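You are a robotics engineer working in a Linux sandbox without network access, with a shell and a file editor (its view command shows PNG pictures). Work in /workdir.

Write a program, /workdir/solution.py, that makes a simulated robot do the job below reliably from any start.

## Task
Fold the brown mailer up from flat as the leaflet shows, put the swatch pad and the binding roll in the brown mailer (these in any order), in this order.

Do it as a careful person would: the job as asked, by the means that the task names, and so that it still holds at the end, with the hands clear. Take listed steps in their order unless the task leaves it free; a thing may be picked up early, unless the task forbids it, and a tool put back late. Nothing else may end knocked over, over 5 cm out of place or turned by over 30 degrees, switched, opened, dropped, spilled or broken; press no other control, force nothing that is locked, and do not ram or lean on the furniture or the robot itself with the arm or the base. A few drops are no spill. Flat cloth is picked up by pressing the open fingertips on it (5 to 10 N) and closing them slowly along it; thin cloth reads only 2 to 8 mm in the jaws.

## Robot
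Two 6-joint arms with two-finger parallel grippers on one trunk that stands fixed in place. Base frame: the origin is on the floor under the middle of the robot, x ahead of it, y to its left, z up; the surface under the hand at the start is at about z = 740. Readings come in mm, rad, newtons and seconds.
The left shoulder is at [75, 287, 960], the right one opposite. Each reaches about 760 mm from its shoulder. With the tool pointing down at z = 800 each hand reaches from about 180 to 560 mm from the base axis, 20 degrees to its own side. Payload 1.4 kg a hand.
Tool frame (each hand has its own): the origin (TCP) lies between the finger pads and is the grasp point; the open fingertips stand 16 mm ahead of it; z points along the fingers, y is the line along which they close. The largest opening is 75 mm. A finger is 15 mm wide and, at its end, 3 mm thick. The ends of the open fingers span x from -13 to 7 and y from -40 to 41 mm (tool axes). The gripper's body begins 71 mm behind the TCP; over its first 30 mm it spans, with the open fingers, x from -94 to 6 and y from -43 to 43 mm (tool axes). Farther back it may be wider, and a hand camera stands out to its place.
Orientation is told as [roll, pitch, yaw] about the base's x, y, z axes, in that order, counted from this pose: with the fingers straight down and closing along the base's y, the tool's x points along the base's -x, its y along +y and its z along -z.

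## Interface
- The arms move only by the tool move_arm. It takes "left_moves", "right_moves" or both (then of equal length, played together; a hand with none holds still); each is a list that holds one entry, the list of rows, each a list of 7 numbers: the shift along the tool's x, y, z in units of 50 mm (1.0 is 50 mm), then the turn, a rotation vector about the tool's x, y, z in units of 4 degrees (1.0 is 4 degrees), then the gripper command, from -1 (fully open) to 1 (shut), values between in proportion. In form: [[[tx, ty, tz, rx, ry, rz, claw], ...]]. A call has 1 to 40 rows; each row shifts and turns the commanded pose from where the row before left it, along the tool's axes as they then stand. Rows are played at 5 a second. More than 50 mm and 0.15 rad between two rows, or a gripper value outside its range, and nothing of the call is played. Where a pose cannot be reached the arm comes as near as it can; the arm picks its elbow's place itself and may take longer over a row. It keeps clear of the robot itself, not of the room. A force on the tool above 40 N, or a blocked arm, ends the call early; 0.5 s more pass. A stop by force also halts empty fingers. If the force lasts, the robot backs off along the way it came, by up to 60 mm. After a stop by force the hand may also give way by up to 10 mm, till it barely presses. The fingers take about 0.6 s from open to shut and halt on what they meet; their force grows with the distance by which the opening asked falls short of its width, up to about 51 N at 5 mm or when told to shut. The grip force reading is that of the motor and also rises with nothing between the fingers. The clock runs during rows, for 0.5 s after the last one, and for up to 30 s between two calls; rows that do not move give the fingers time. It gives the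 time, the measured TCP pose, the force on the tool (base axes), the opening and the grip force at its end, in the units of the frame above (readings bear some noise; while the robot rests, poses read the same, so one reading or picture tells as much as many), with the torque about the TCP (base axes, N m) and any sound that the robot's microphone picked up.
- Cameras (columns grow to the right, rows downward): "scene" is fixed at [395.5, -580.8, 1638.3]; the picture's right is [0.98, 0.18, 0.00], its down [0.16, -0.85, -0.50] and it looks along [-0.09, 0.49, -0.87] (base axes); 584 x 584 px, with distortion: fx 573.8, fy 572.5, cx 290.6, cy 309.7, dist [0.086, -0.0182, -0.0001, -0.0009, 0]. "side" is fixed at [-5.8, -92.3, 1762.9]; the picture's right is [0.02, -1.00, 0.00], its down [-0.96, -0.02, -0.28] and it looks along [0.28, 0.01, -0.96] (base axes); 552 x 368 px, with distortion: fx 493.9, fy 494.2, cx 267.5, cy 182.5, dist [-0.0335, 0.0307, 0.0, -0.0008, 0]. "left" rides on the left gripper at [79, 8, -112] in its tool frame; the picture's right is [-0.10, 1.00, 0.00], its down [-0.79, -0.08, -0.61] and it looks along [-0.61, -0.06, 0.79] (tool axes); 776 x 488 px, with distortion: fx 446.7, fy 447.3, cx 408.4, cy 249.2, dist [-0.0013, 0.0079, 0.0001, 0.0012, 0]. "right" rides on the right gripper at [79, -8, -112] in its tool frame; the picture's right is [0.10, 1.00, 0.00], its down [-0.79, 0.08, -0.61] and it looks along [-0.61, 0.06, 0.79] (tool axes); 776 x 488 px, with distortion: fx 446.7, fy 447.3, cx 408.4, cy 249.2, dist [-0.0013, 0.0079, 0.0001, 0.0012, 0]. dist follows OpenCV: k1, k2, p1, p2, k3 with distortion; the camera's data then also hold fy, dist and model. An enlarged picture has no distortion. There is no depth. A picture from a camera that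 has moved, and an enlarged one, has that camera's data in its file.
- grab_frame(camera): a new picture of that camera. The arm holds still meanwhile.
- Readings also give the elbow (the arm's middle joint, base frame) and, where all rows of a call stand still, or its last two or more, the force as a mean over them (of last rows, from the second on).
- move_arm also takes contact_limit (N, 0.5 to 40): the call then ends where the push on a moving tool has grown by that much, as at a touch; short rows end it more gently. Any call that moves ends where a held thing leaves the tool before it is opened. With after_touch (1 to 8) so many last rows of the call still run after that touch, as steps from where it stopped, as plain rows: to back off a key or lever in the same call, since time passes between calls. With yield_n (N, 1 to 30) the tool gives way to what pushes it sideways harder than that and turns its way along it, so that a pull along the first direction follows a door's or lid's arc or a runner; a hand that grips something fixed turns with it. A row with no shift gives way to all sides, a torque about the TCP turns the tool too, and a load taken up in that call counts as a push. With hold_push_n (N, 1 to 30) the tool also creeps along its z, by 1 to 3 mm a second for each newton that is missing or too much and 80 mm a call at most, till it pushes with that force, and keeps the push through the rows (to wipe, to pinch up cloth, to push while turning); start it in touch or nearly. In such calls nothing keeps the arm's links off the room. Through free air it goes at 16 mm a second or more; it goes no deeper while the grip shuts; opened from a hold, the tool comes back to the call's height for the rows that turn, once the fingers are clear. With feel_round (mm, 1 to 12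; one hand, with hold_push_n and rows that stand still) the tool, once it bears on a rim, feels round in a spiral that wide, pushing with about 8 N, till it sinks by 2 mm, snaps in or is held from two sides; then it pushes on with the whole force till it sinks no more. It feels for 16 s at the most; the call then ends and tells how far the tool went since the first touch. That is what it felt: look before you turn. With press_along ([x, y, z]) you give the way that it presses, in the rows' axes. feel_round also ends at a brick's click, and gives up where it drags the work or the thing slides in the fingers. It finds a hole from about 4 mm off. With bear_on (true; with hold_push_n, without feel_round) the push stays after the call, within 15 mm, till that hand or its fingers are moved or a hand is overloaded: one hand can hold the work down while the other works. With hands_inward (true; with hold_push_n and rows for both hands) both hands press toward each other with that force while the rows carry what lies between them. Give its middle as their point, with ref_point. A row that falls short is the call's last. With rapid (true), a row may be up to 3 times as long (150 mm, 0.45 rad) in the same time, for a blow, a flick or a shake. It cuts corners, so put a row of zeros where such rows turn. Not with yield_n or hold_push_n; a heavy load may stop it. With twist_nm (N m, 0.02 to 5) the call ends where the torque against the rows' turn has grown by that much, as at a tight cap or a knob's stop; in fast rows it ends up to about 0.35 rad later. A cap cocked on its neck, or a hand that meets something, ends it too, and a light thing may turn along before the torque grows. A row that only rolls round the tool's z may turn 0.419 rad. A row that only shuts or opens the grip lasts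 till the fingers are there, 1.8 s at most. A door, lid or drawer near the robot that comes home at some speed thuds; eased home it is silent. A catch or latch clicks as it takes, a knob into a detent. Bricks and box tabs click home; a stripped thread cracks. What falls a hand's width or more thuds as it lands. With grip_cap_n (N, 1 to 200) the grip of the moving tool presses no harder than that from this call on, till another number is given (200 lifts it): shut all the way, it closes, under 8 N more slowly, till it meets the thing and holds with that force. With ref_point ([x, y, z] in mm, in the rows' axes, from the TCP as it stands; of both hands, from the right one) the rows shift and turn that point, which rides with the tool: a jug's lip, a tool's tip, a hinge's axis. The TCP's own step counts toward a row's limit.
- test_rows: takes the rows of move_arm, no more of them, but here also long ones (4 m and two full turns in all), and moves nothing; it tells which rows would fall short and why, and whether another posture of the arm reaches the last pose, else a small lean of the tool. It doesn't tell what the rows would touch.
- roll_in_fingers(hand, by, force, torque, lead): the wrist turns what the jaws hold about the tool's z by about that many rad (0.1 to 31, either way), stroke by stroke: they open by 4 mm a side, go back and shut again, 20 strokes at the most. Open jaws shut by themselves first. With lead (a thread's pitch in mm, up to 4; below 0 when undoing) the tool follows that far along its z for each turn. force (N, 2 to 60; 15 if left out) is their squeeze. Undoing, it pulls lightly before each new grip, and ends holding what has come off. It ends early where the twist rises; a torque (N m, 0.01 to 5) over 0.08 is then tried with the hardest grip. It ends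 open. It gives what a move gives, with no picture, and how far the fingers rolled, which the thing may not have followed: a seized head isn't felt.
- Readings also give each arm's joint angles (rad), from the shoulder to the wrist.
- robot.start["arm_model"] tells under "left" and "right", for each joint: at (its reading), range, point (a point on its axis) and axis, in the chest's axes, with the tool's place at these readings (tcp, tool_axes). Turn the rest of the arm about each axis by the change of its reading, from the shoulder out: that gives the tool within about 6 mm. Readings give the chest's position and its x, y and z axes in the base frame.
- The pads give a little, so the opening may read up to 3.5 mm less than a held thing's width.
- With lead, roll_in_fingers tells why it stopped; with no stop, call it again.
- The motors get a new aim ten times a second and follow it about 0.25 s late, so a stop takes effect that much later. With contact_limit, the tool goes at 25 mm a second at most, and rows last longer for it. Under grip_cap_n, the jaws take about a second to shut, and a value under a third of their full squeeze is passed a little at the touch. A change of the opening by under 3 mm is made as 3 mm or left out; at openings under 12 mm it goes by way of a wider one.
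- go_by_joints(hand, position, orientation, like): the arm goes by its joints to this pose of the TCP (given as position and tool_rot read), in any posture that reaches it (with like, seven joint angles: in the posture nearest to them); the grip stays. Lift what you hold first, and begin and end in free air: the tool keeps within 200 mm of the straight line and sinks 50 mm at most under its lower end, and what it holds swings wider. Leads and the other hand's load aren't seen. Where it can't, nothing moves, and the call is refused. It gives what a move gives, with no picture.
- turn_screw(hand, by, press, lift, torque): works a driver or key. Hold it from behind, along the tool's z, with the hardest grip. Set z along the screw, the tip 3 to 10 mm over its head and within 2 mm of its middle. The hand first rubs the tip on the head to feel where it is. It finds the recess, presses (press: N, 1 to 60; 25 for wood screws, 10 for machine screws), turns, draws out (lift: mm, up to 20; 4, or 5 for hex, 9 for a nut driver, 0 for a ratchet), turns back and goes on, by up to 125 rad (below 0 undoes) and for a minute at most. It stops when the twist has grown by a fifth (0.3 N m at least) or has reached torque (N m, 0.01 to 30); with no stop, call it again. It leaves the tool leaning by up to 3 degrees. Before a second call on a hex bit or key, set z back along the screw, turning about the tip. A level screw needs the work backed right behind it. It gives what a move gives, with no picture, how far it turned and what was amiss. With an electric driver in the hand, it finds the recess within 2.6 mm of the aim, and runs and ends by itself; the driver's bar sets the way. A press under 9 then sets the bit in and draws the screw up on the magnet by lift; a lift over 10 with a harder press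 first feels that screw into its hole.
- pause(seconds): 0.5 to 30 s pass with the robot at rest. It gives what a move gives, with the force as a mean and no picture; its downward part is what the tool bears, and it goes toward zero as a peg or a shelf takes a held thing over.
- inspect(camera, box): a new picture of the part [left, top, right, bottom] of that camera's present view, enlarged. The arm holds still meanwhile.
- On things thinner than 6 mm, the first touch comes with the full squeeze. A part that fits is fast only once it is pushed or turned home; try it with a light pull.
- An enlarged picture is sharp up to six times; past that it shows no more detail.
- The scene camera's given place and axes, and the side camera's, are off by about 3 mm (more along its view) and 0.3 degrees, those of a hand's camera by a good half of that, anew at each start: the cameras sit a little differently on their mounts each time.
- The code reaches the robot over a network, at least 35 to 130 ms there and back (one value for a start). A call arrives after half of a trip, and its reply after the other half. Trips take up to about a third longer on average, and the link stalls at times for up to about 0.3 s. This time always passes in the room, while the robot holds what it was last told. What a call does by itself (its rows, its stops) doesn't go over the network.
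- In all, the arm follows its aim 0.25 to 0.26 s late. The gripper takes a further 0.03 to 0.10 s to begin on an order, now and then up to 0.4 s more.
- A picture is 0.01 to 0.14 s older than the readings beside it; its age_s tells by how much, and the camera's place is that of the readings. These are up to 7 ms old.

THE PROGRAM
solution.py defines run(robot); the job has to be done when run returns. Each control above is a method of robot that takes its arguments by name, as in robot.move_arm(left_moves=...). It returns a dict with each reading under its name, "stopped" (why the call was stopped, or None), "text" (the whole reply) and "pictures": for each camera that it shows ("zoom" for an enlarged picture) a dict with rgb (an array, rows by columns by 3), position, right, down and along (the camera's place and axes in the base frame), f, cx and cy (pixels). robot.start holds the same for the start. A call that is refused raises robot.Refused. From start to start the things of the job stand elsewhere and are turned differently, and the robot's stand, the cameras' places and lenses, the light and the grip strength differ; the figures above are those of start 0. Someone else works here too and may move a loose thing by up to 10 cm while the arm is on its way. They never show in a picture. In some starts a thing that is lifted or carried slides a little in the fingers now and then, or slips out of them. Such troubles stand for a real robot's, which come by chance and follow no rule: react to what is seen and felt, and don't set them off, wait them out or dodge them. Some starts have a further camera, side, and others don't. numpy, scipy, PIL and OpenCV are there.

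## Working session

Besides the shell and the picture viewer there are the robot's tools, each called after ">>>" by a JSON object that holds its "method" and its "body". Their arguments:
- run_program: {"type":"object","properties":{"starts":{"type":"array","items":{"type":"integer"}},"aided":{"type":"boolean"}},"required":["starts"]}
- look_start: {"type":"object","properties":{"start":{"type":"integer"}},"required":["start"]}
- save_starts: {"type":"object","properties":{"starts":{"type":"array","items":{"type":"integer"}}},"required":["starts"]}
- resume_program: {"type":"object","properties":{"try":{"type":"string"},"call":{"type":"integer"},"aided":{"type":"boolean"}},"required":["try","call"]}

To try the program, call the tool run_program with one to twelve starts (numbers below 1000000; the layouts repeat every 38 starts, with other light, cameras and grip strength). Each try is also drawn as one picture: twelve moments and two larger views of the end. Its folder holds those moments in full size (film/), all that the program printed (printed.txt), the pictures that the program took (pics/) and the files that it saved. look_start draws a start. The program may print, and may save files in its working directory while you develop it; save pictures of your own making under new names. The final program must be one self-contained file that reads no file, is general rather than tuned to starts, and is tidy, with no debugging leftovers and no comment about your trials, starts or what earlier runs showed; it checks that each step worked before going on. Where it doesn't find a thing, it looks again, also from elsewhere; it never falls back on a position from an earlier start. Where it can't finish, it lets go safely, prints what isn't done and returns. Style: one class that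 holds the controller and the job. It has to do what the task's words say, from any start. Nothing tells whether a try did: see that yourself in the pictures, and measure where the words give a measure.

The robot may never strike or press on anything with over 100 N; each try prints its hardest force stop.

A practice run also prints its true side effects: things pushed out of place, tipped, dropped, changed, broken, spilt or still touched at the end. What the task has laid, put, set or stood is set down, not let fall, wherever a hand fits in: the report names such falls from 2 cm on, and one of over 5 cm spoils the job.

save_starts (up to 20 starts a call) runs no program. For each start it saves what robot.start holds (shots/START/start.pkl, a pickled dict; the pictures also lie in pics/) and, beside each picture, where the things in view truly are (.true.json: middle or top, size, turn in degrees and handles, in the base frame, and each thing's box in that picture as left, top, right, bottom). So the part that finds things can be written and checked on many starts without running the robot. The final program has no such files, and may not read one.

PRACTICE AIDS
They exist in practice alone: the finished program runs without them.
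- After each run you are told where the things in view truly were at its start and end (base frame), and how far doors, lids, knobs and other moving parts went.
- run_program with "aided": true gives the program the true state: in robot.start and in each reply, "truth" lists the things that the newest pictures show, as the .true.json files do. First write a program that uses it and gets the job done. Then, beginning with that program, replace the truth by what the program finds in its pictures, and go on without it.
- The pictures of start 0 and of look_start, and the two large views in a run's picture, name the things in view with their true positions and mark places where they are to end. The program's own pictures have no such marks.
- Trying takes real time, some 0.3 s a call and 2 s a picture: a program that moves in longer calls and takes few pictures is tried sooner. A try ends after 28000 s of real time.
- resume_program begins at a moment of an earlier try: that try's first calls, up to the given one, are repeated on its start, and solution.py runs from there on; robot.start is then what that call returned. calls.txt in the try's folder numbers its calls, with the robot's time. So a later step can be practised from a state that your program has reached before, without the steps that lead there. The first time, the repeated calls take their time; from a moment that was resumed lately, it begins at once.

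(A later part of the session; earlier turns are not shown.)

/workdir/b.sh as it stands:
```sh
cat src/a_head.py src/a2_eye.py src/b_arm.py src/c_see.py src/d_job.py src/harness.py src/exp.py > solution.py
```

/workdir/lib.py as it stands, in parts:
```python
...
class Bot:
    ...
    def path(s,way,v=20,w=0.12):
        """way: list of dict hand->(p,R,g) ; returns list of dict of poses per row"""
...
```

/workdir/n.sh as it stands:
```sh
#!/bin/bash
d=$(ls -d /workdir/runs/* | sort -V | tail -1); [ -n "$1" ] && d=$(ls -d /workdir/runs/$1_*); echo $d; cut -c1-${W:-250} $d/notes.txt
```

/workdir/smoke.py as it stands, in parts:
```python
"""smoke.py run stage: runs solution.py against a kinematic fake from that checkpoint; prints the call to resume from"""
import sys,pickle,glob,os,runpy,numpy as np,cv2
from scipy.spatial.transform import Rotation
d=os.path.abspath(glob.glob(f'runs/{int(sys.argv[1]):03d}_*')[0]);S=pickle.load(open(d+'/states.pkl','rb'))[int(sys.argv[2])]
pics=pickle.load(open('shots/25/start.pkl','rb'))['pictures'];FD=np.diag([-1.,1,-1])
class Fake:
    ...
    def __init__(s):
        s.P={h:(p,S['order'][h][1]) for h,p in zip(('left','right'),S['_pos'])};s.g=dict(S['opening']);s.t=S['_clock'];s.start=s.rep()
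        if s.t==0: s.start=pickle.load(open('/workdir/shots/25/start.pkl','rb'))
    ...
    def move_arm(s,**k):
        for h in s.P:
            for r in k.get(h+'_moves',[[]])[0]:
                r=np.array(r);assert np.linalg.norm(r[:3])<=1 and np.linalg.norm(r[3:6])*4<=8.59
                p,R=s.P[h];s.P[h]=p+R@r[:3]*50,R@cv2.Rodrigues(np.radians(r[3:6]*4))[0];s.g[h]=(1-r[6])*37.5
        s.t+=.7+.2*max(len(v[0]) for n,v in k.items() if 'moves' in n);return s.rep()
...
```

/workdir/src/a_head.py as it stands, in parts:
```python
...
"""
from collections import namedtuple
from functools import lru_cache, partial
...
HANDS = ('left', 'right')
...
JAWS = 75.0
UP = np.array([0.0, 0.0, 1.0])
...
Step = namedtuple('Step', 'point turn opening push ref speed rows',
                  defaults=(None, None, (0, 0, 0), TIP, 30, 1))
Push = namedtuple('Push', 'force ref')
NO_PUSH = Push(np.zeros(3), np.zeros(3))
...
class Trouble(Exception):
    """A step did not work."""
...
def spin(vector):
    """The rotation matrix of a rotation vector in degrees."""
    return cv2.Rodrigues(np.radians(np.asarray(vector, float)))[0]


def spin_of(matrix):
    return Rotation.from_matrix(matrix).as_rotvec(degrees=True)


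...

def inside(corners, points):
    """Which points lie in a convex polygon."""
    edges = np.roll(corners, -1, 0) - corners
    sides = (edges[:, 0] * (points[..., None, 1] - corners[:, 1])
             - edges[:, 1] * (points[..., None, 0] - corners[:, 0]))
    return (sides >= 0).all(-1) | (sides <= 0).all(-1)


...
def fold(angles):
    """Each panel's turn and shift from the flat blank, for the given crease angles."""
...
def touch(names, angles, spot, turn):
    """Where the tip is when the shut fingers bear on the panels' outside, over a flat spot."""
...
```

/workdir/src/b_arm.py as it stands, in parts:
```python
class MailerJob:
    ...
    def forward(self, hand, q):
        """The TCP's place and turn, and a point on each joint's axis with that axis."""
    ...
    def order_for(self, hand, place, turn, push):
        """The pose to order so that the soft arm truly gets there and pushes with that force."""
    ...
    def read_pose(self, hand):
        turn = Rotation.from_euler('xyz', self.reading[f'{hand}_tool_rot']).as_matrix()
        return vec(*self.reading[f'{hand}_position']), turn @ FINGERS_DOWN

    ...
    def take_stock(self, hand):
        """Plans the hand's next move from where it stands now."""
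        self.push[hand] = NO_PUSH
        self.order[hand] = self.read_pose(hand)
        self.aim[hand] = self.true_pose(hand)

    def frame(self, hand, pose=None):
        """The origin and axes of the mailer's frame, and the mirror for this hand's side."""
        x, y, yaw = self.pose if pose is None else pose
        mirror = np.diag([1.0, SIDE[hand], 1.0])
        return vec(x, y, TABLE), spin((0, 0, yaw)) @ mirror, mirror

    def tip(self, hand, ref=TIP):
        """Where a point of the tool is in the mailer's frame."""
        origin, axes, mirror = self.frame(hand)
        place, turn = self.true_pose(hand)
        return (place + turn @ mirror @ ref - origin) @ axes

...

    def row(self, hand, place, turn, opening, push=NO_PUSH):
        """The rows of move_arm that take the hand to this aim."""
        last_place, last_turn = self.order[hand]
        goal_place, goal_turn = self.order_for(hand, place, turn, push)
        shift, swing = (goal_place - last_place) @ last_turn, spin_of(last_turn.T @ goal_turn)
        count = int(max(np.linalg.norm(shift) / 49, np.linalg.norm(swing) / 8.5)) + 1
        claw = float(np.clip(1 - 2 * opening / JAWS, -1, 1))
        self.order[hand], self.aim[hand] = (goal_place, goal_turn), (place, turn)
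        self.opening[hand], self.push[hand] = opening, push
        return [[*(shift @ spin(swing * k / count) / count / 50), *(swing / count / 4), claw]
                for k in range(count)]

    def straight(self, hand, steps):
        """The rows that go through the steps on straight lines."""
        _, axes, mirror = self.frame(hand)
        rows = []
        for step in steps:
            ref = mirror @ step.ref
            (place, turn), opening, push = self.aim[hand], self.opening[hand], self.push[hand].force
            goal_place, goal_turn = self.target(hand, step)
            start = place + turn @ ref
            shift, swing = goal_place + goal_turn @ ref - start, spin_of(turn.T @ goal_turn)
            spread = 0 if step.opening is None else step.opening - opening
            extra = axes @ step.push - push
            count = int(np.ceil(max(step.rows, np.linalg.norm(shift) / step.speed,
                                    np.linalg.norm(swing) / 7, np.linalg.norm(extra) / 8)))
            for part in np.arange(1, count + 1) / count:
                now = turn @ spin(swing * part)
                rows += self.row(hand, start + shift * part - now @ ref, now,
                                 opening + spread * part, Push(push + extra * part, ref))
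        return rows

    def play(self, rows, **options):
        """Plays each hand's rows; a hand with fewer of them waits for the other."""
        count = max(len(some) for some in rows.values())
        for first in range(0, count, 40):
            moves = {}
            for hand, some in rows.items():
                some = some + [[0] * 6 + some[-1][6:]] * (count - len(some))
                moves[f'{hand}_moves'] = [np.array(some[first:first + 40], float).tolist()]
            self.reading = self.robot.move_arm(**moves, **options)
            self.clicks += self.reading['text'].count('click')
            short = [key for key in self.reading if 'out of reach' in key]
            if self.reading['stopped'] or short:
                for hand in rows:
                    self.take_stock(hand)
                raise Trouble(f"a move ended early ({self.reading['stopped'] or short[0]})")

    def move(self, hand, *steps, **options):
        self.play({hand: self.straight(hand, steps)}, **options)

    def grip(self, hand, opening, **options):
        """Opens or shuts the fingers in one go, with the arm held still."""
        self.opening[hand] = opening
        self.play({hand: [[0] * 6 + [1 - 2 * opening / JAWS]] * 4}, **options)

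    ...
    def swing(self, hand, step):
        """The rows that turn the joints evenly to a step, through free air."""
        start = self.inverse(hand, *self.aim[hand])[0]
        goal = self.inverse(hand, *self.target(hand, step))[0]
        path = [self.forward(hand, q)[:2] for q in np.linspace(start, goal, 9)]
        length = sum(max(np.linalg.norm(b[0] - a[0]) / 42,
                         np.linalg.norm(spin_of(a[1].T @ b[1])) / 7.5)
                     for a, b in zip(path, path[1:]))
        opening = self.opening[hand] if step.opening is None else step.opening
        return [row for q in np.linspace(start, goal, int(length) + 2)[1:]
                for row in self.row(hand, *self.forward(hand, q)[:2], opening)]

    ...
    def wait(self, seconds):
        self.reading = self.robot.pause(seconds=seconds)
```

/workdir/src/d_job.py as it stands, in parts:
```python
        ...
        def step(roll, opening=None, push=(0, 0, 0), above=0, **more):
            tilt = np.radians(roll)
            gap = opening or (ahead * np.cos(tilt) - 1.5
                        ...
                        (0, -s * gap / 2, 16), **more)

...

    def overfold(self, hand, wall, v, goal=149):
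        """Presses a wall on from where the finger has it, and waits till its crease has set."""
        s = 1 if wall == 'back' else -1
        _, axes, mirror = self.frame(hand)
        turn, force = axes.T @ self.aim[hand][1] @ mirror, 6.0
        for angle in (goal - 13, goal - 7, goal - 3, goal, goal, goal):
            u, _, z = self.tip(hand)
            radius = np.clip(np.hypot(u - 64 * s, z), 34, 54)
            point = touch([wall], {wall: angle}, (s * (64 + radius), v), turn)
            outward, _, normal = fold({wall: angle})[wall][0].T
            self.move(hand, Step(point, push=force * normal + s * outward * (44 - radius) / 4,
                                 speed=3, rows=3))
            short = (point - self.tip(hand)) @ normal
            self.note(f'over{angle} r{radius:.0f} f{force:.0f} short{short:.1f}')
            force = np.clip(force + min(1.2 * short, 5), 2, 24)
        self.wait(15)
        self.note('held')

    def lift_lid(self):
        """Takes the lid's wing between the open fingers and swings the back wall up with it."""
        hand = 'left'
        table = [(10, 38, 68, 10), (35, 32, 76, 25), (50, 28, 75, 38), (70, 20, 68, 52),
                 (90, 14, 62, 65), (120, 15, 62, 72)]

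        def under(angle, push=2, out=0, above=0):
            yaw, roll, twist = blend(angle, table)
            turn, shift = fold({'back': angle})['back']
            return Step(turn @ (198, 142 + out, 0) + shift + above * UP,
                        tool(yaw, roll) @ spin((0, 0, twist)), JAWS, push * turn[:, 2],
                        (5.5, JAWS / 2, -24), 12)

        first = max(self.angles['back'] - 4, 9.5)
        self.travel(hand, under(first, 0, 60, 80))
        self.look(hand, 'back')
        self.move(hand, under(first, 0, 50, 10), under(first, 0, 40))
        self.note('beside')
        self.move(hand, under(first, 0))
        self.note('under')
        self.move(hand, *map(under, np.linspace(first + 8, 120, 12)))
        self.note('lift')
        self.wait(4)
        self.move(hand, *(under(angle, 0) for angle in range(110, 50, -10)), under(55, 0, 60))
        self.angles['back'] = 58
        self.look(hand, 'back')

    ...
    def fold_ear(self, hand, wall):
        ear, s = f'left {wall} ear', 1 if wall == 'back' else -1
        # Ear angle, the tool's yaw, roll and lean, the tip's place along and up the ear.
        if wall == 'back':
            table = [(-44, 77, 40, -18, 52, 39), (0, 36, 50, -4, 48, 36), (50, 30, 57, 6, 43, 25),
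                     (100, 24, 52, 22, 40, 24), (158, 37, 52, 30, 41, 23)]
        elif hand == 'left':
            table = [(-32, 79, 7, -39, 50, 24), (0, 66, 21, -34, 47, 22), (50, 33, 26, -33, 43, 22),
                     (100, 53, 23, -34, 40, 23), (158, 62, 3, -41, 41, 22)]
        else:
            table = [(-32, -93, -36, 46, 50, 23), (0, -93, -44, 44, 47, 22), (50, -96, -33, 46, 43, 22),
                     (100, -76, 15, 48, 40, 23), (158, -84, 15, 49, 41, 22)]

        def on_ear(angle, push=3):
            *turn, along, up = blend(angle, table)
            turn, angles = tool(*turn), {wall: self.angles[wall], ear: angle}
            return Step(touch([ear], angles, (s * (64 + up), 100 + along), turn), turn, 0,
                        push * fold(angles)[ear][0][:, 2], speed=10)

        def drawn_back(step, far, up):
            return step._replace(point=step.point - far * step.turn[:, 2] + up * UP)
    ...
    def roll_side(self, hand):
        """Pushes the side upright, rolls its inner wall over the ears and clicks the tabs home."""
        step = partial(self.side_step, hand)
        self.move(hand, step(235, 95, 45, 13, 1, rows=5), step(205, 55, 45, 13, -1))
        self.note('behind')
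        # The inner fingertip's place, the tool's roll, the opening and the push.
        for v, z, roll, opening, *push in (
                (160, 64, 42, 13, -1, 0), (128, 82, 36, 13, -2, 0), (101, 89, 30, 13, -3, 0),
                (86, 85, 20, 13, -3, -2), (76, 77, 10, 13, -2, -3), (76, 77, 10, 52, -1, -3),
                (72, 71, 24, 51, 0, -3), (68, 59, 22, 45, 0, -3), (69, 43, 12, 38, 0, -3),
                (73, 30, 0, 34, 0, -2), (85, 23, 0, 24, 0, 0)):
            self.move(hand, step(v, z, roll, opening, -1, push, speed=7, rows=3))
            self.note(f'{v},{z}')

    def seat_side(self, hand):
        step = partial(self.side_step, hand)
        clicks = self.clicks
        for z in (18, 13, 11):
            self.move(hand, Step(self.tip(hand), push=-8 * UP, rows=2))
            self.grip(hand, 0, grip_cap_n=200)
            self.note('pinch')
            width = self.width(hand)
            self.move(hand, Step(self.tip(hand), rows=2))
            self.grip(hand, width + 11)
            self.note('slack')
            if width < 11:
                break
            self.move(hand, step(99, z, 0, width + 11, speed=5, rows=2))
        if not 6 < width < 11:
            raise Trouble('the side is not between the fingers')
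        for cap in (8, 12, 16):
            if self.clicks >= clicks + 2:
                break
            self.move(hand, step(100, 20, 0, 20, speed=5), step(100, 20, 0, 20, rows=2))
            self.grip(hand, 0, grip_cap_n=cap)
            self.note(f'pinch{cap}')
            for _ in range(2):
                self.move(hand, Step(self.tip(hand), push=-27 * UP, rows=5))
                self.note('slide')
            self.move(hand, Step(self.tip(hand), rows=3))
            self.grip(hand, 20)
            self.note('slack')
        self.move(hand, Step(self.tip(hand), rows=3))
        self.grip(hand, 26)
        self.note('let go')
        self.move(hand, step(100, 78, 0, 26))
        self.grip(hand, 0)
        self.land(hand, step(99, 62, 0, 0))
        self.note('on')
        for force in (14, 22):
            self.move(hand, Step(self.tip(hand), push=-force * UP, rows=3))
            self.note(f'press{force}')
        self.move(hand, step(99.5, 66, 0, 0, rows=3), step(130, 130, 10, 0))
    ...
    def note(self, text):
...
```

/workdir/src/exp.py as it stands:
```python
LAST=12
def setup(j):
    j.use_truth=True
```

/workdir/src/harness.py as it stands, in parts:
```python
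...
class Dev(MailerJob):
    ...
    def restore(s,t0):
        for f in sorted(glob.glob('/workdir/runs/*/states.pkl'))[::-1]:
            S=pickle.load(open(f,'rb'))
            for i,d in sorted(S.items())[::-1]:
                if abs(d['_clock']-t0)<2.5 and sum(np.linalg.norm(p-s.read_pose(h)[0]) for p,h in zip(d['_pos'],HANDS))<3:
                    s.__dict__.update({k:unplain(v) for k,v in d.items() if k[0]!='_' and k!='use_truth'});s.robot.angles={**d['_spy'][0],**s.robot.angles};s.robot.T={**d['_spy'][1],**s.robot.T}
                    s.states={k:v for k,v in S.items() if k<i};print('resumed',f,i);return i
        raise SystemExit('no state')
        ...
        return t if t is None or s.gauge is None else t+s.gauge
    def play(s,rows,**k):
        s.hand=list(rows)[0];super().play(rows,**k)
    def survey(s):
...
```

```bash
cd /workdir && cp -r src src_088 && python3 - <<'E'
s=open('src/b_arm.py').read()
a=s.index("    def row(self, hand");b=s.index("    def straight(")
s=s[:a]+'''    def row(self, hand, place, turn, opening, push=NO_PUSH):
        """Takes this as the hand's new aim, and gives the order that leads there."""
        order = Order(*self.order_for(hand, place, turn, push), opening)
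        self.aim[hand], self.opening[hand], self.push[hand] = (place, turn), opening, push
        return order

'''+s[b:]
s=s.replace('''                rows += self.row(hand, start + shift * part - now @ ref, now,
                                 opening + spread * part, Push(push + extra * part, ref))''','''                rows.append(self.row(hand, start + shift * part - now @ ref, now,
                                     opening + spread * part, Push(push + extra * part, ref)))''')
a=s.index("    def play(self");b=s.index("    def move(self")
s=s[:a]+'''    def play(self, orders, carrying=False, **options):
        """Plays each hand's orders, and takes them up again where a mere brush has ended them."""
        for _ in range(8):
            stop, orders = self.send(orders, options)
            if not stop:
                return
            meant = {hand: orders.get(hand) or [self.order[hand]] for hand in HANDS}
            for hand in HANDS:
                self.order[hand] = Order(*self.read_pose(hand), self.order[hand].opening)
            if carrying or 'held thing' not in stop:
                break
            self.note('brush')
            orders = {hand: some[:1] + some for hand, some in meant.items()}
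        for hand in HANDS:
            self.take_stock(hand)
        raise Trouble(f'a move ended early ({stop})')

    def send(self, orders, options):
        """Calls move_arm; if it stops, tells why and which orders are left."""
        rows = {hand: subdivide([self.order[hand], *some]) for hand, some in orders.items()}
        count = max(map(len, rows.values()))
        rows = {hand: some + some[-1:] * (count - len(some)) for hand, some in rows.items()}
        for first in range(0, count - 1, 40):
            self.reading = self.robot.move_arm(**options, **{
                f'{hand}_moves': [list(map(row_between, some[first:first + 40], some[first + 1:]))]
                for hand, some in rows.items()})
            self.clicks += self.reading['text'].count('click')
            stop = self.reading['stopped'] or ''.join(key for key in self.reading if 'reach' in key)
            if stop:
                reached = first + int((re.findall(r'row (\\d+)', stop) or [1])[0])
                return stop, {hand: some[reached:] for hand, some in rows.items()}
        self.order.update({hand: some[-1] for hand, some in rows.items()})
        return None, {}

'''+s[b:]
s=s.replace("self.play({hand: [[0] * 6 + [1 - 2 * opening / JAWS]] * 4}, **options)","self.play({hand: [self.order[hand]._replace(opening=opening)] * 4}, **options)")
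s=s.replace("""        self.order[hand] = self.read_pose(hand)
""","""        self.order[hand] = Order(*self.read_pose(hand), self.opening[hand])
""")
s=s.replace("""        return [row for q in np.linspace(start, goal, int(length) + 2)[1:]
                for row in self.row(hand, *self.forward(hand, q)[:2], opening)]""","""        return [self.row(hand, *self.forward(hand, q)[:2], opening)
                for q in np.linspace(start, goal, int(length) + 2)[1:]]""")
s=s.replace('"""The rows that go through the steps on straight lines."""','"""The orders that go through the steps on straight lines."""').replace('"""The rows that turn the joints','"""The orders that turn the joints')
open('src/b_arm.py','w').write(s)
s=open('src/a_head.py').read()
s=s.replace("from collections import","import re\nfrom collections import")
s=s.replace("Push = namedtuple(","Order = namedtuple('Order', 'place turn opening')\nPush = namedtuple(")
s=s.replace('''def inside(corners''','''def subdivide(orders):
    """The orders, with more put between them wherever one row of move_arm would be too long."""
    close = orders[:1]
    for last, order in zip(orders, orders[1:]):
        shift, swing = order.place - last.place, spin_of(last.turn.T @ order.turn)
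        count = int(max(np.linalg.norm(shift) / 49, np.linalg.norm(swing) / 8.5)) + 1
        close += [Order(last.place + shift * part, last.turn @ spin(swing * part), order.opening)
                  for part in np.arange(1, count) / count] + [order]
    return close


def row_between(last, order):
    return np.r_[(order.place - last.place) @ last.turn / 50, spin_of(last.turn.T @ order.turn) / 4,
                 np.clip(1 - 2 * order.opening / JAWS, -1, 1)].round(7).tolist()


def inside(corners''')
open('src/a_head.py','w').write(s)

s=open('src/harness.py').read()
s=s.replace("s.states={k:v for k,v in S.items() if k<i};","s.order={h:Order(*o[:2],s.opening[h]) for h,o in s.order.items()};s.states={k:v for k,v in S.items() if k<i};")
s=s.replace("def play(s,rows,**k):\n        s.hand=list(rows)[0];super().play(rows,**k)","def play(s,rows,**k):\n        s.hand=list(rows)[0];super().play(rows,**k)")
open('src/harness.py','w').write(s)
s=open('smoke.py').read()
s=s.replace("(p,S['order'][h][1])","(p,(S['order'][h]['v'] if isinstance(S['order'][h],dict) else S['order'][h])[1])")
s=s.replace("d=os.path.abspath(glob.glob(f'runs/{int(sys.argv[1]):03d}_*')[0])","R=sys.argv[1].split('_');d=os.path.abspath(glob.glob(f'runs/{int(R[0]):03d}_'+('start'+R[1] if R[1:] else '*'))[0])")
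open('smoke.py','w').write(s)

s=open('src/d_job.py').read()
a=s.index("        for z in (18, 13, 11):");b=s.index("        self.move(hand, Step(self.tip(hand), rows=3))\n        self.grip(hand, 26)")
s=s[:a]+'''        for z in (18, 13, 11):
            self.move(hand, Step(self.tip(hand), push=-8 * UP, rows=2))
            self.grip(hand, 0, grip_cap_n=200)
            self.note('pinch')
            width = self.width(hand)
            if width < 11:
                break
            self.move(hand, Step(self.tip(hand), rows=2))
            self.grip(hand, width + 11)
            self.note('slack')
            self.move(hand, step(99, z, 0, width + 11, speed=5, rows=2))
        if not 6 < width < 11:
            raise Trouble('the side is not between the fingers')
        for cap in (200, 34, 30, 27, 24, 21, 18, 15, 12):
            if self.clicks >= clicks + 2:
                break
            self.move(hand, Step(self.tip(hand), push=-32 * UP, rows=3), grip_cap_n=cap)
            self.note(f'slide{cap}')
'''+s[b:]
s=s.replace("        self.grip(hand, 26)\n","        self.grip(hand, 26, grip_cap_n=200)\n")
s=s.replace("force = np.clip(force + min(1.2 * short, 5), 2, 24)","force = np.clip(force + min(1.2 * short, 5), 2, 13 if wall == 'back' else 24)")
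open('src/d_job.py','w').write(s)
E
sed -i 's/^LAST=.*/LAST=9/' src/exp.py; sh b.sh; python3 smoke.py 88_5 9; python3 smoke.py 88_4 8;python3 smoke.py 88_4 1
```

```text
ok 28 s, 1026 chars
resume 088_start5 [['209', '426.2']]
ok 46 s, 1738 chars
resume 088_start4 [['196', '412.6'], ['197', '412.7']]
ok 383 s, 9787 chars
resume 088_start4 [['31', '28.6'], ['32', '28.7'], ['33', '28.9']]
```

>>> {"method": "resume_program", "body": {"try": "088_start5", "call": 209, "aided": true}}

```text
start 5: the program ran to its end; ended at 455 s after 21 calls; force stops 0; side effects: mailer is still touched; picture: runs/089_start5/film.png
truly, at the start (base frame, mm): brown mailer middle [385.0, 141.0, 741.0], turned -86.0 degrees; swatch pad middle [573.0, -130.0, 752.0], turned -44.0 degrees; brown mailer inside top [389.0, 141.0, 743.0], turned -86.0 degrees; binding roll middle [434.0, -136.0, 756.0], turned 24.0 degrees; brown mailer front wall middle [292.0, 134.0, 741.0], turned to 0.0 degrees (shut 90.0, open 0.0); brown mailer right front ear middle [303.0, 6.0, 741.0], turned to -0.0 degrees (shut 90.0, open 0.0); brown mailer right outer wall middle [395.0, 9.0, 741.0], turned to 0.0 degrees (shut 90.0, open 0.0); brown mailer left front ear middle [283.0, 262.0, 741.0], turned to -0.0 degrees (shut 90.0, open 0.0); brown mailer left outer wall middle [374.0, 273.0, 741.0], turned to 0.0 degrees (shut 90.0, open 0.0); brown mailer right wall top middle [397.0, -23.0, 741.0], turned to 0.0 degrees (shut 90.0, open 0.0); brown mailer back wall middle [477.0, 148.0, 741.0], turned to -0.0 degrees (shut 90.0, open 0.0); brown mailer left wall top middle [372.0, 305.0, 741.0], turned to 0.0 degrees (shut 90.0, open 0.0); brown mailer right inner wall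 middle [400.0, -55.0, 741.0], turned to 0.0 degrees (shut 90.0, open 0.0); brown mailer right back ear middle [486.0, 20.0, 741.0], turned to 0.0 degrees (shut 90.0, open 0.0); brown mailer left back ear middle [466.0, 276.0, 741.0], turned to 0.0 degrees (shut 90.0, open 0.0); brown mailer left inner wall middle [369.0, 337.0, 741.0], turned to 0.0 degrees (shut 90.0, open 0.0)
truly, at the end (base frame, mm): brown mailer middle [390.0, 141.0, 741.0], turned -83.0 degrees; swatch pad middle [573.0, -130.0, 752.0], turned -44.0 degrees; brown mailer inside top [394.0, 142.0, 743.0], turned -83.0 degrees; binding roll middle [434.0, -136.0, 756.0], turned 24.0 degrees; brown mailer right back ear middle [438.0, 47.0, 770.0], turned to 90.1 degrees (shut 90.0, open 0.0); brown mailer back wall middle [455.0, 149.0, 771.0], turned to 88.1 degrees (shut 90.0, open 0.0); brown mailer right front ear middle [366.0, 38.0, 770.0], turned to 89.6 degrees (shut 90.0, open 0.0); brown mailer front wall middle [326.0, 134.0, 770.0], turned to 88.0 degrees (shut 90.0, open 0.0); brown mailer left lid wing middle [444.0, 262.0, 864.0], turned to 1.1 degrees (shut 90.0, open 0.0); brown mailer left wall top middle [378.0, 241.0, 799.0], turned to 92.7 degrees (shut 90.0, open 0.0); brown mailer right outer wall middle [406.0, 10.0, 742.0], turned to 0.0 degrees (shut 90.0, open 0.0); brown mailer left outer wall middle [378.0, 244.0, 771.0], turned to 89.5 degrees (shut 90.0, open 0.0); brown mailer left front ear middle [342.0, 236.0, 770.0], turned to 89.5 degrees (shut 90.0, open 0.0); brown mailer left inner wall middle [378.0, 237.0, 771.0], turned to 86.6 degrees (shut 90.0, open 0.0); brown mailer right wall top middle [410.0, -22.0, 742.0], turned to -0.0 degrees (shut 90.0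, open 0.0); brown mailer lid middle [458.0, 150.0, 862.0], turned to 0.0 degrees (shut 90.0, open 0.0)
truly, parts that move: brown mailer front wall turns from 90 (shut) to 0 (open) degrees: 0 at the start, 0 to 146.6 on the way, 88 at the end; brown mailer right front ear turns from 90 (shut) to 0 (open) degrees: -0 at the start, -27.9 to 150.8 on the way, 89.6 at the end; brown mailer right outer wall turns from 90 (shut) to 0 (open) degrees: 0 at the start, 0 to 0 on the way, 0 at the end; brown mailer left front ear turns from 90 (shut) to 0 (open) degrees: -0 at the start, -27.9 to 153.6 on the way, 89.5 at the end; brown mailer left outer wall turns from 90 (shut) to 0 (open) degrees: 0 at the start, 0 to 92.3 on the way, 89.5 at the end; brown mailer right wall top turns from 90 (shut) to 0 (open) degrees: 0 at the start, 0 to 0 on the way, -0 at the end; brown mailer back wall turns from 90 (shut) to 0 (open) degrees: -0 at the start, -0 to 152.4 on the way, 88.1 at the end; brown mailer left wall top turns from 90 (shut) to 0 (open) degrees: 0 at the start, 0 to 93.9 on the way, 92.7 at the end
```

>>> {"method": "resume_program", "body": {"try": "088_start4", "call": 197, "aided": true}}

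```text
start 4: the program ran to its end; ended at 453 s after 25 calls; force stops 1, the hardest at 41 N; side effects: mailer is still touched; mailer left side is still touched; mailer left inner is still touched; picture: runs/090_start4/film.png
truly, at the start (base frame, mm): brown mailer middle [436.0, 159.0, 741.0], turned -85.0 degrees; swatch pad middle [369.0, -126.0, 752.0], turned 169.0 degrees; brown mailer inside top [440.0, 160.0, 743.0], turned -85.0 degrees; binding roll middle [261.0, -79.0, 756.0], turned 38.0 degrees; tray middle [389.0, -335.0, 767.0], turned -90.0 degrees; brown mailer left inner wall middle [418.0, 355.0, 741.0], turned to 0.0 degrees (shut 90.0, open 0.0); brown mailer left front ear middle [333.0, 278.0, 741.0], turned to -0.0 degrees (shut 90.0, open 0.0); green tag middle [555.0, -520.0, 780.0], turned -90.0 degrees; brown mailer left wall top middle [421.0, 323.0, 741.0], turned to 0.0 degrees (shut 90.0, open 0.0); cloth middle [380.0, -679.0, 741.0], its own corners [[245.0, -492.0, 741.0], [246.0, -852.0, 742.0], [506.0, -861.0, 741.0], [505.0, -501.0, 741.0]], 100% lying open; brown mailer left outer wall middle [424.0, 291.0, 741.0], turned to 0.0 degrees (shut 90.0, open 0.0); red tag middle [615.0, -520.0, 780.0], turned -90.0 degrees; brown mailer left back ear middle [515.0, 296.0, 741.0], turned to 0.0 degrees (shut 90.0, open 0.0); brown mailer front wall middle [344.0, 150.0, 741.0], turned to 0.0 degrees (shut 90.0, open 0.0)
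truly, at the end (base frame, mm): brown mailer middle [437.0, 162.0, 741.0], turned -81.0 degrees; swatch pad middle [369.0, -126.0, 752.0], turned 169.0 degrees; brown mailer inside top [441.0, 163.0, 743.0], turned -81.0 degrees; binding roll middle [261.0, -79.0, 756.0], turned 38.0 degrees; brown mailer left outer wall middle [421.0, 264.0, 771.0], turned to 89.9 degrees (shut 90.0, open 0.0); brown mailer left front ear middle [383.0, 255.0, 772.0], turned to 89.6 degrees (shut 90.0, open 0.0); brown mailer left inner wall middle [422.0, 258.0, 773.0], turned to 108.7 degrees (shut 90.0, open 0.0); brown mailer left wall top middle [422.0, 261.0, 801.0], turned to 71.4 degrees (shut 90.0, open 0.0); brown mailer left back ear middle [457.0, 267.0, 770.0], turned to 89.6 degrees (shut 90.0, open 0.0); brown mailer right back ear middle [488.0, 68.0, 770.0], turned to 87.9 degrees (shut 90.0, open 0.0); brown mailer back wall middle [501.0, 172.0, 771.0], turned to 88.6 degrees (shut 90.0, open 0.0); brown mailer right front ear middle [414.0, 58.0, 772.0], turned to 90.1 degrees (shut 90.0, open 0.0); brown mailer front wall middle [370.0, 152.0, 770.0], turned to 83.6 degrees (shut 90.0, open 0.0); brown mailer right outer wall middle [457.0, 31.0, 742.0], turned to 0.1 degrees (shut 90.0, open 0.0); brown mailer right wall top middle [462.0, -1.0, 742.0], turned to -0.1 degrees (shut 90.0, open 0.0); brown mailer lid middle [513.0, 174.0, 861.0], turned to -9.1 degrees (shut 90.0, open 0.0)
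truly, parts that move: brown mailer left inner wall turns from 90 (shut) to 0 (open) degrees: 0 at the start, 0 to 120.4 on the way, 108.7 at the end; brown mailer left front ear turns from 90 (shut) to 0 (open) degrees: -0 at the start, -22.8 to 159.3 on the way, 89.6 at the end; brown mailer left wall top turns from 90 (shut) to 0 (open) degrees: 0 at the start, 0 to 71.5 on the way, 71.4 at the end; brown mailer left outer wall turns from 90 (shut) to 0 (open) degrees: 0 at the start, 0 to 90.5 on the way, 89.9 at the end; brown mailer left back ear turns from 90 (shut) to 0 (open) degrees: 0 at the start, -74 to 148.6 on the way, 89.6 at the end; brown mailer front wall turns from 90 (shut) to 0 (open) degrees: 0 at the start, 0 to 144.4 on the way, 83.6 at the end; brown mailer right inner wall turns from 90 (shut) to 0 (open) degrees: 0 at the start, 0 to 0 on the way, -0 at the end; brown mailer right front ear turns from 90 (shut) to 0 (open) degrees: -0 at the start, -22.8 to 151.1 on the way, 90.1 at the end
```

```bash
cd /workdir && W=130 ./n.sh 089;  W=130 ./n.sh 090
```

```text
/workdir/runs/089_start5
resumed /workdir/runs/088_start5/states.pkl 9
== stage 9 at 427.3
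[430] pinch: l(-16,100,24) e(-1,5,-1) F(0,4,5) g9/54 front=83 Rfe=90 Lfe=90 Lo=90 back=83 Lt=68 Rbe=90 Lbe=90 Li=112  
[432] slide200: l(-17,102,22) e(-2,2,-2) F(-2,1,29) g9/53   
[433] slide34: l(-18,103,21) e(-1,1,-1) F(0,0,32) g9/33   
[434] slide30: l(-18,104,21) e(0,1,-1) F(-1,1,38) g9/33   
[435] slide27: l(-18,104,20) e(0,0,-1) F(-2,0,33) g9/27 Lt=70 Li=110  
[437] slide24: l(-18,103,19) e(0,0,-2) F(-2,1,31) g9/26 Lt=72 Li=108  
[438] slide21: l(-18,103,16) e(0,0,-3) F(0,0,28) g9/23 Lt=73  
[440] slide18: l(-14,101,13) e(4,-2,-3) F(1,0,20) g9/16 Lt=76 Li=105  
[441] slide15: l(-14,102,10) e(0,0,-3) F(0,1,25) g9/15   
[443] slide12: l(-16,102,7) e(-2,0,-3) F(-1,0,28) g9/15   
[446] let go: l(-16,105,8) e(0,3,1) F(1,2,2) g26/0   
[450] on: l(-16,98,65) e(-1,-1,2) F(0,0,8) g0/40 Lt=79 Li=100  
[452] press14: l(-16,96,66) e(0,-2,1) F(0,0,17) g0/40 front=88 back=88 Lt=81 Li=98  CLICKCLICK
[453] press22: l(-16,96,65) e(0,0,-1) F(1,1,24) g0/41 Lt=94 Li=86  
[455] look0: l(-16,129,129) e(-1,-1,-2) F(2,0,0) g0/41   
== stage 10 at 454.9
/workdir/runs/090_start4
resumed /workdir/runs/088_start4/states.pkl 8
== stage 8 at 413.9
[416] behind: l(-13,209,53) e(2,-1,1) F(-3,0,1) g13/0 Li=12 Lfe=95 Lt=4 Lo=47 Lbe=89 front=78 Rfe=90 Rbe=88 back=89 lid=-9  
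[418] 160,64: l(-15,162,63) e(0,-3,2) F(2,1,0) g13/0 Lo=50  
[420] 128,82: l(-15,129,81) e(0,-4,1) F(0,1,-2) g13/0 Lo=76  
[421] 101,89: l(-14,102,90) e(1,-5,3) F(2,1,-1) g13/0 Li=17 Lt=9 Lo=90  
[423] 86,85: l(-15,90,85) e(0,-2,1) F(-1,2,1) g13/0 Li=28 Lt=22  
[424] 76,77: l(-14,82,77) e(1,0,0) F(-2,3,2) g13/0 Lt=43  
[425] 76,77: l(-14,96,75) e(1,-6,1) F(2,-1,3) g52/0 Lt=47  
[426] 72,71: l(-14,92,65) e(1,-3,3) F(1,-1,3) g52/1 Lt=54 Lo=88  
[428] 68,59: l(-14,86,56) e(1,-3,4) F(1,1,5) g45/3 Li=30 Lfe=101 Lt=66 Lo=90  
[429] 69,43: l(-14,87,42) e(1,0,1) F(-2,0,2) g38/1 Li=72 Lfe=94 Lt=56 Lbe=91  
[430] 73,30: l(-14,89,33) e(1,-1,2) F(-2,0,2) g35/0 Li=91 Lfe=92 Lt=52 front=80  
[432] brush: l(-14,96,30) e(1,-1,6) F(-2,1,1) g24/3 Li=105  
[433] 85,23: l(-14,97,26) e(1,0,2) F(0,-1,4) g23/2 Li=107 Lfe=90  
== stage 9 at 433.4
[441] pinch: l(-13,100,23) e(1,4,-3) F(0,2,4) g9/21 Li=120 Lt=59 front=83  
[442] slide200: l(-10,101,21) e(3,1,-2) F(0,1,32) g8/51   
[444] slide34: l(-10,102,20) e(0,1,-1) F(-4,0,37) g8/32 Li=119 Lt=61  
[445] slide30: l(-10,102,20) e(0,0,0) F(-1,-1,37) g8/32   
[446] slide27: l(-10,102,19) e(0,0,-1) F(-2,0,34) g9/26 Li=117 Lt=63  
[447] slide24: l(-10,102,17) e(0,0,-1) F(-1,0,34) g9/27   
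[449] slide21: l(-10,102,13) e(0,0,-4) F(-1,0,28) g9/21 Li=114 Lt=66  
[450] slide18: l(-9,102,9) e(1,0,-4) F(-1,-1,27) g9/19 Li=109 Lt=71  
[452] slide15: l(-10,101,8) e(-1,0,-1) F(-2,0,35) g9/16   
EXC Trouble a move ended early (stopped in row 2 (left hand): the force on the tool passed its limit at 41 N (the readings are fro
[453] end: l(-15,103,5) e(0,0,0) F(-1,-1,18) g9/15   
[453] end: r(17,35,7) e(0,0,0) F(0,0,2) g50/0   
```

```bash
cd /workdir && python3 - <<'E'
s=open('src/d_job.py').read()
s=s.replace("""(72, 71, 24, 51, 0, -3), (68, 59, 22, 45, 0, -3), (69, 43, 12, 38, 0, -3),
                (73, 30""","""(72, 71, 24, 51, 0, -3), (70, 61, 22, 45, 0, -3), (88, 61, 22, 25, 0, -3),
                (88, 58, 22, 25, 0, -12), (88, 56, 22, 25, 0, -16), (72, 53, 20, 41, 0, -3), (69, 43, 12, 38, 0, -3),
                (73, 30""")
a=s.index("        for cap in (200, 34");b=s.index("        self.move(hand, Step(self.tip(hand), rows=3))\n        self.grip(hand, 26")
s=s[:a]+'''        for cap in (26, 22, 19, 17, 15, 13):
            if self.clicks >= clicks + 2 or self.tip(hand)[2] < 12:
                break
            self.move(hand, Step(self.tip(hand), push=-28 * UP, rows=3), grip_cap_n=cap)
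            self.note(f'slide{cap}')
'''+s[b:]
open('src/d_job.py','w').write(s)
E
sh b.sh; python3 smoke.py 88_4 8
```

```text
ok 40 s, 1478 chars
resume 088_start4 [['196', '412.6'], ['197', '412.7']]
```

>>> {"method": "resume_program", "body": {"try": "088_start4", "call": 197, "aided": true}}

```text
start 4: the program ran to its end; ended at 461 s after 34 calls; force stops 0; side effects: mailer is still touched; picture: runs/091_start4/film.png
truly, at the start (base frame, mm): brown mailer middle [436.0, 159.0, 741.0], turned -85.0 degrees; swatch pad middle [369.0, -126.0, 752.0], turned 169.0 degrees; brown mailer inside top [440.0, 160.0, 743.0], turned -85.0 degrees; binding roll middle [261.0, -79.0, 756.0], turned 38.0 degrees; tray middle [389.0, -335.0, 767.0], turned -90.0 degrees; brown mailer left inner wall middle [418.0, 355.0, 741.0], turned to 0.0 degrees (shut 90.0, open 0.0); brown mailer left front ear middle [333.0, 278.0, 741.0], turned to -0.0 degrees (shut 90.0, open 0.0); green tag middle [555.0, -520.0, 780.0], turned -90.0 degrees; brown mailer left wall top middle [421.0, 323.0, 741.0], turned to 0.0 degrees (shut 90.0, open 0.0); cloth middle [380.0, -679.0, 741.0], its own corners [[245.0, -492.0, 741.0], [246.0, -852.0, 742.0], [506.0, -861.0, 741.0], [505.0, -501.0, 741.0]], 100% lying open; brown mailer left outer wall middle [424.0, 291.0, 741.0], turned to 0.0 degrees (shut 90.0, open 0.0); red tag middle [615.0, -520.0, 780.0], turned -90.0 degrees; brown mailer left back ear middle [515.0, 296.0, 741.0], turned to 0.0 degrees (shut 90.0, open 0.0); brown mailer front wall middle [344.0, 150.0, 741.0], turned to 0.0 degrees (shut 90.0, open 0.0)
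truly, at the end (base frame, mm): brown mailer middle [438.0, 162.0, 741.0], turned -81.0 degrees; swatch pad middle [369.0, -126.0, 752.0], turned 169.0 degrees; brown mailer inside top [441.0, 163.0, 743.0], turned -81.0 degrees; binding roll middle [261.0, -79.0, 756.0], turned 38.0 degrees; brown mailer right back ear middle [489.0, 68.0, 770.0], turned to 87.9 degrees (shut 90.0, open 0.0); brown mailer right front ear middle [417.0, 58.0, 770.0], turned to 90.1 degrees (shut 90.0, open 0.0); brown mailer back wall middle [502.0, 172.0, 771.0], turned to 88.1 degrees (shut 90.0, open 0.0); brown mailer front wall middle [373.0, 152.0, 770.0], turned to 87.9 degrees (shut 90.0, open 0.0); brown mailer right outer wall middle [458.0, 31.0, 742.0], turned to 0.1 degrees (shut 90.0, open 0.0); brown mailer left wall top middle [422.0, 261.0, 799.0], turned to 92.6 degrees (shut 90.0, open 0.0); brown mailer left lid wing middle [497.0, 286.0, 863.0], turned to 1.0 degrees (shut 90.0, open 0.0); brown mailer left outer wall middle [422.0, 264.0, 771.0], turned to 89.5 degrees (shut 90.0, open 0.0); brown mailer left front ear middle [386.0, 255.0, 770.0], turned to 89.5 degrees (shut 90.0, open 0.0); brown mailer left inner wall middle [423.0, 257.0, 771.0], turned to 86.7 degrees (shut 90.0, open 0.0); brown mailer right wall top middle [463.0, -1.0, 742.0], turned to -0.1 degrees (shut 90.0, open 0.0); brown mailer left back ear middle [458.0, 267.0, 770.0], turned to 89.5 degrees (shut 90.0, open 0.0)
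truly, parts that move: brown mailer left inner wall turns from 90 (shut) to 0 (open) degrees: 0 at the start, 0 to 112.9 on the way, 86.7 at the end; brown mailer left front ear turns from 90 (shut) to 0 (open) degrees: -0 at the start, -0 to 100.3 on the way, 89.5 at the end; brown mailer left wall top turns from 90 (shut) to 0 (open) degrees: 0 at the start, 0 to 93.8 on the way, 92.6 at the end; brown mailer left outer wall turns from 90 (shut) to 0 (open) degrees: 0 at the start, 0 to 90.5 on the way, 89.5 at the end; brown mailer left back ear turns from 90 (shut) to 0 (open) degrees: 0 at the start, 0 to 90.1 on the way, 89.5 at the end; brown mailer front wall turns from 90 (shut) to 0 (open) degrees: 0 at the start, 0 to 87.9 on the way, 87.9 at the end; brown mailer right back ear turns from 90 (shut) to 0 (open) degrees: 88 at the start, 87.9 to 88 on the way, 87.9 at the end; brown mailer right front ear turns from 90 (shut) to 0 (open) degrees: 90.2 at the start, 90.1 to 90.2 on the way, 90.1 at the end
```

```bash
cd /workdir && W=130 ./n.sh 091 | tail -n +10
```

```text
[425] 76,77: l(-14,96,75) e(1,-6,2) F(1,0,2) g52/1 Lt=47 Lo=89  
[426] 72,71: l(-14,93,64) e(1,-2,2) F(2,0,2) g52/1 Lt=57 Lo=87  
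[428] 70,61: l(-15,87,57) e(0,-4,3) F(-2,1,6) g45/2 Lfe=100 Lt=67  
[430] brush: l(-14,99,58) e(1,-1,0) F(-1,0,1) g26/1 Li=64 Lfe=88 Lt=52 Lo=85  
[431] 88,61: l(-14,100,57) e(1,0,0) F(-2,0,3) g26/1 Lt=54  
[433] 88,58: l(-12,99,52) e(3,-1,-2) F(2,-3,4) g26/2 Li=82 Lt=60 Lo=88 front=81  
[434] 88,56: l(-11,100,48) e(4,1,-5) F(2,-5,7) g26/3 Li=94 Lt=65  
[435] 72,53: l(-17,93,45) e(-2,2,-2) F(-2,0,0) g41/0 Li=72 Lt=53 Lo=84  
[436] 69,43: l(-16,90,39) e(-1,2,-1) F(-1,1,2) g38/0 Li=79 Lt=55  
[438] 73,30: l(-15,91,31) e(0,1,0) F(-3,0,3) g34/0 Li=85 Lt=61 Lo=89  
[439] 85,23: l(-15,97,25) e(0,0,1) F(1,-1,1) g23/2 Li=96 Lt=66  
== stage 9 at 438.9
[442] pinch: l(-16,100,21) e(0,3,-4) F(-3,2,1) g8/51 Li=113 Lfe=90 Lo=90 front=83  
[443] slide26: l(-14,102,20) e(1,2,-2) F(0,-1,29) g9/27   
[445] slide22: l(-14,102,18) e(0,1,-2) F(-1,-1,27) g9/22 Lt=68  
[446] slide19: l(-14,103,16) e(0,0,-2) F(-1,-2,27) g9/22 Li=110 Lt=70  
[447] slide17: l(-10,101,13) e(4,-1,-3) F(0,-2,21) g9/16 Li=106 Lt=75  
[448] slide15: l(-12,101,11) e(-2,0,-3) F(-1,-1,28) g9/16   
[451] let go: l(-16,104,8) e(-4,3,-2) F(0,0,-1) g26/0 Lt=73  
[456] on: l(-16,100,66) e(-1,1,2) F(-1,1,9) g0/39 Li=102 Lt=78  
[457] press14: l(-13,99,67) e(3,0,2) F(-2,0,20) g0/39 Li=94 Lt=85 front=88  CLICKCLICK
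[459] press22: l(-12,100,67) e(1,0,0) F(-1,0,26) g0/38 Li=87 Lt=94  
[461] look0: l(-16,131,130) e(-1,1,-1) F(2,0,0) g0/39   
== stage 10 at 460.6
```

```bash
cd /workdir && for s in 4 5 22; do echo "-- $s"; sed -n '/stage 4 /,/stage 7 /p' runs/088_start$s/notes.txt | grep -E 'front=|over' | sed -E 's/ e\([^)]*\)//; s/ g[0-9/]+//; s/ M\[.*//' | cut -c1-100 | tail -n +6; done
```

```text
-- 4
[196] over136 r48 f6 short-0.8: r(-33,66,37) F(-5,1,4) front=131
[197] over142 r48 f5 short1.6: r(-31,66,35) F(-6,2,7) front=135
[198] over146 r48 f7 short3.5: r(-30,66,34) F(-8,3,14) Lfe=-2 Rfe=-2
[199] over149 r48 f11 short4.3: r(-29,67,33) F(-12,6,24) 
[201] over149 r48 f16 short0.1: r(-25,68,30) F(-8,2,16) Lfe=-14 front=142 Rfe=-14
[202] over149 r49 f16 short-0.9: r(-24,67,30) F(-6,0,14) Lfe=-20 front=144 Rfe=-20
[221] look32: r(-96,89,97) F(-1,0,0) Lfe=-10 front=86 Rfe=-10
[273] leg [-32. 126.  26.] [ 2. -4. -2.]: r(-34,122,26) F(-3,2,0) front=88 Rfe=61  
[276] leg [-26.  93.  27.] [-1. -1. -1.]: r(-30,92,26) F(-4,1,1) front=83 Rfe=107  
[277] leg [-32.  76.  26.] [-1. -1. -1.]: r(-37,78,25) F(-3,3,1) front=80 Rfe=130  
[356] leg [-47. 141.  25.] [ 0. -2. -1.]: l(-46,140,26) F(-4,-1,1) Lfe=36 front=82  
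[360] leg [-31.  77.  26.] [-2. -2. -2.]: l(-34,77,27) F(0,1,1) Lfe=137 front=79  
-- 5
[191] leg [-40.  67.  38.] [ 6. -2. -6.]: r(-40,67,38) F(-6,2,4) front=126
[192] over136 r45 f6 short0.8: r(-36,67,36) F(-1,-1,2) front=132
[194] over142 r46 f7 short1.7: r(-33,67,34) F(-6,1,8) front=137 Rfe=-3 Lfe=-3
[195] over146 r46 f9 short1.5: r(-31,67,31) F(-7,1,9) front=141 Rfe=-12 Lfe=-12
[196] over149 r45 f11 short1.5: r(-30,68,29) F(-7,1,11) front=144 Rfe=-19 Lfe=-19
[197] over149 r45 f13 short0.1: r(-28,68,28) F(-8,0,12) front=146 Rfe=-25 Lfe=-25
[199] over149 r45 f13 short0.2: r(-28,67,28) F(-7,1,11) 
[218] look32: r(-95,90,101) F(2,-3,0) front=88 Rfe=-13 Lfe=-13
[272] leg [-25.  93.  26.] [-2.  0.  2.]: r(-32,92,26) F(-3,2,2) front=84 Rfe=108  
[273] leg [-32.  76.  25.] [-2.  0.  1.]: r(-37,77,25) F(1,1,-1) front=82 Rfe=132  
-- 22
[184] leg [-40.  67.  38.] [ 4. -1. -5.]: r(-41,67,38) F(-5,1,2) front=117
[186] over136 r44 f6 short0.7: r(-37,67,35) F(-5,0,4) front=124
[187] over142 r44 f7 short-0.4: r(-33,66,32) F(-3,0,4) front=132
[188] over146 r44 f6 short0.5: r(-31,67,30) F(-5,0,6) front=135
[189] over149 r45 f7 short0.9: r(-30,67,29) F(-5,2,7) Lfe=-5 front=138 Rfe=-5
[190] over149 r45 f8 short-0.2: r(-29,67,28) F(-6,0,8) Lfe=-9 front=139 Rfe=-9
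[192] over149 r45 f8 short-0.6: r(-28,67,28) F(-4,0,8) Lfe=-10 Rfe=-10
[210] look32: r(-95,90,99) F(1,-3,0) Lfe=-1 front=84 Rfe=-1
[261] leg [-33. 126.  27.] [-1. -1.  1.]: r(-39,123,25) F(0,1,0) front=85 Rfe=53  
[264] leg [-27.  93.  29.] [-1. -1.  0.]: r(-32,93,28) F(-3,2,2) front=80 Rfe=107  
[265] leg [-34.  76.  27.] [-2. -1.  0.]: r(-39,78,27) F(-2,2,1) front=77 Rfe=130  
```

```bash
cd /workdir && python3 - <<'E'
s=open('src/d_job.py').read()
s=s.replace("""(70, 61, 22, 45, 0, -3), (88, 61, 22, 25, 0, -3),
                (88, 58, 22, 25, 0, -12), (88, 56, 22, 25, 0, -16), (72, 53, 20, 41, 0, -3), (69""","""(68, 59, 22, 45, 0, -3), (69""")
s=s.replace("""(50, 30, 57, 6, 43, 25),
                     (100, 24, 52, 22, 40, 24), (158, 37, 52, 30, 41, 23)]""","""(50, 30, 57, 6, 43, 37),
                     (90, 25, 53, 19, 40, 38), (158, 37, 52, 30, 41, 21)]""")
s=s.replace("""(0, 66, 21, -34, 47, 22), (50, 33, 26, -33, 43, 22),
                     (100, 53, 23, -34, 40, 23), (158, 62, 3, -41, 41, 22)]""","""(0, 66, 21, -34, 47, 26), (50, 33, 26, -33, 43, 34),
                     (90, 49, 24, -34, 40, 38), (158, 62, 3, -41, 41, 21)]""")
s=s.replace("""(0, -93, -44, 44, 47, 22), (50, -96, -33, 46, 43, 22),
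                     (100, -76, 15, 48, 40, 23), (158, -84, 15, 49, 41, 22)]""","""(0, -93, -44, 44, 47, 26), (50, -96, -33, 46, 43, 34),
                     (90, -80, 8, 48, 40, 38), (158, -84, 15, 49, 41, 21)]""")
s=s.replace("""                        push * fold(angles)[ear][0][:, 2], speed=10)

        def drawn""","""                        push * (fold(angles)[ear][0][:, 2] - 0.5 * UP * (angle > 95)), speed=10)

        def drawn""")
a=s.index("    def overfold(");b=s.index("    def lift_lid(")
s=s[:a]+'''    def overfold(self, hand, wall, v):
        """Presses a wall on till its ears bear on the blank, and waits till its crease has set."""
        s = 1 if wall == 'back' else -1
        _, axes, mirror = self.frame(hand)
        turn = axes.T @ self.aim[hand][1] @ mirror
        for angle, force in ((136, 6), (142, 8), (146, 10), (149, 12), (150, 13), (150, 13)):
            u, _, z = self.tip(hand)
            radius = np.clip(np.hypot(u - 64 * s, z), 34, 54)
            point = touch([wall], {wall: angle}, (s * (64 + radius), v), turn)
            outward, _, normal = fold({wall: angle})[wall][0].T
            self.move(hand, Step(point, push=force * normal + s * outward * (44 - radius) / 4,
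                                 speed=3, rows=3))
            short = (point - self.tip(hand)) @ normal
            self.note(f'over{angle} r{radius:.0f} f{force:.0f} short{short:.1f}')
        self.wait(15)
        self.note('held')

'''+s[b:]
open('src/d_job.py','w').write(s)
E
sed -i 's/^LAST=.*/LAST=9/' src/exp.py; sh b.sh; python3 smoke.py 88_4 4; python3 dry.py "[(400,160,10)]"
```

```text
ok 275 s, 7633 chars
resume 088_start4 [['82', '171.6']]
(400, 160, 10) 460 raise_back_wall<raise_back_wall l card 11 [151,153,121]F
```

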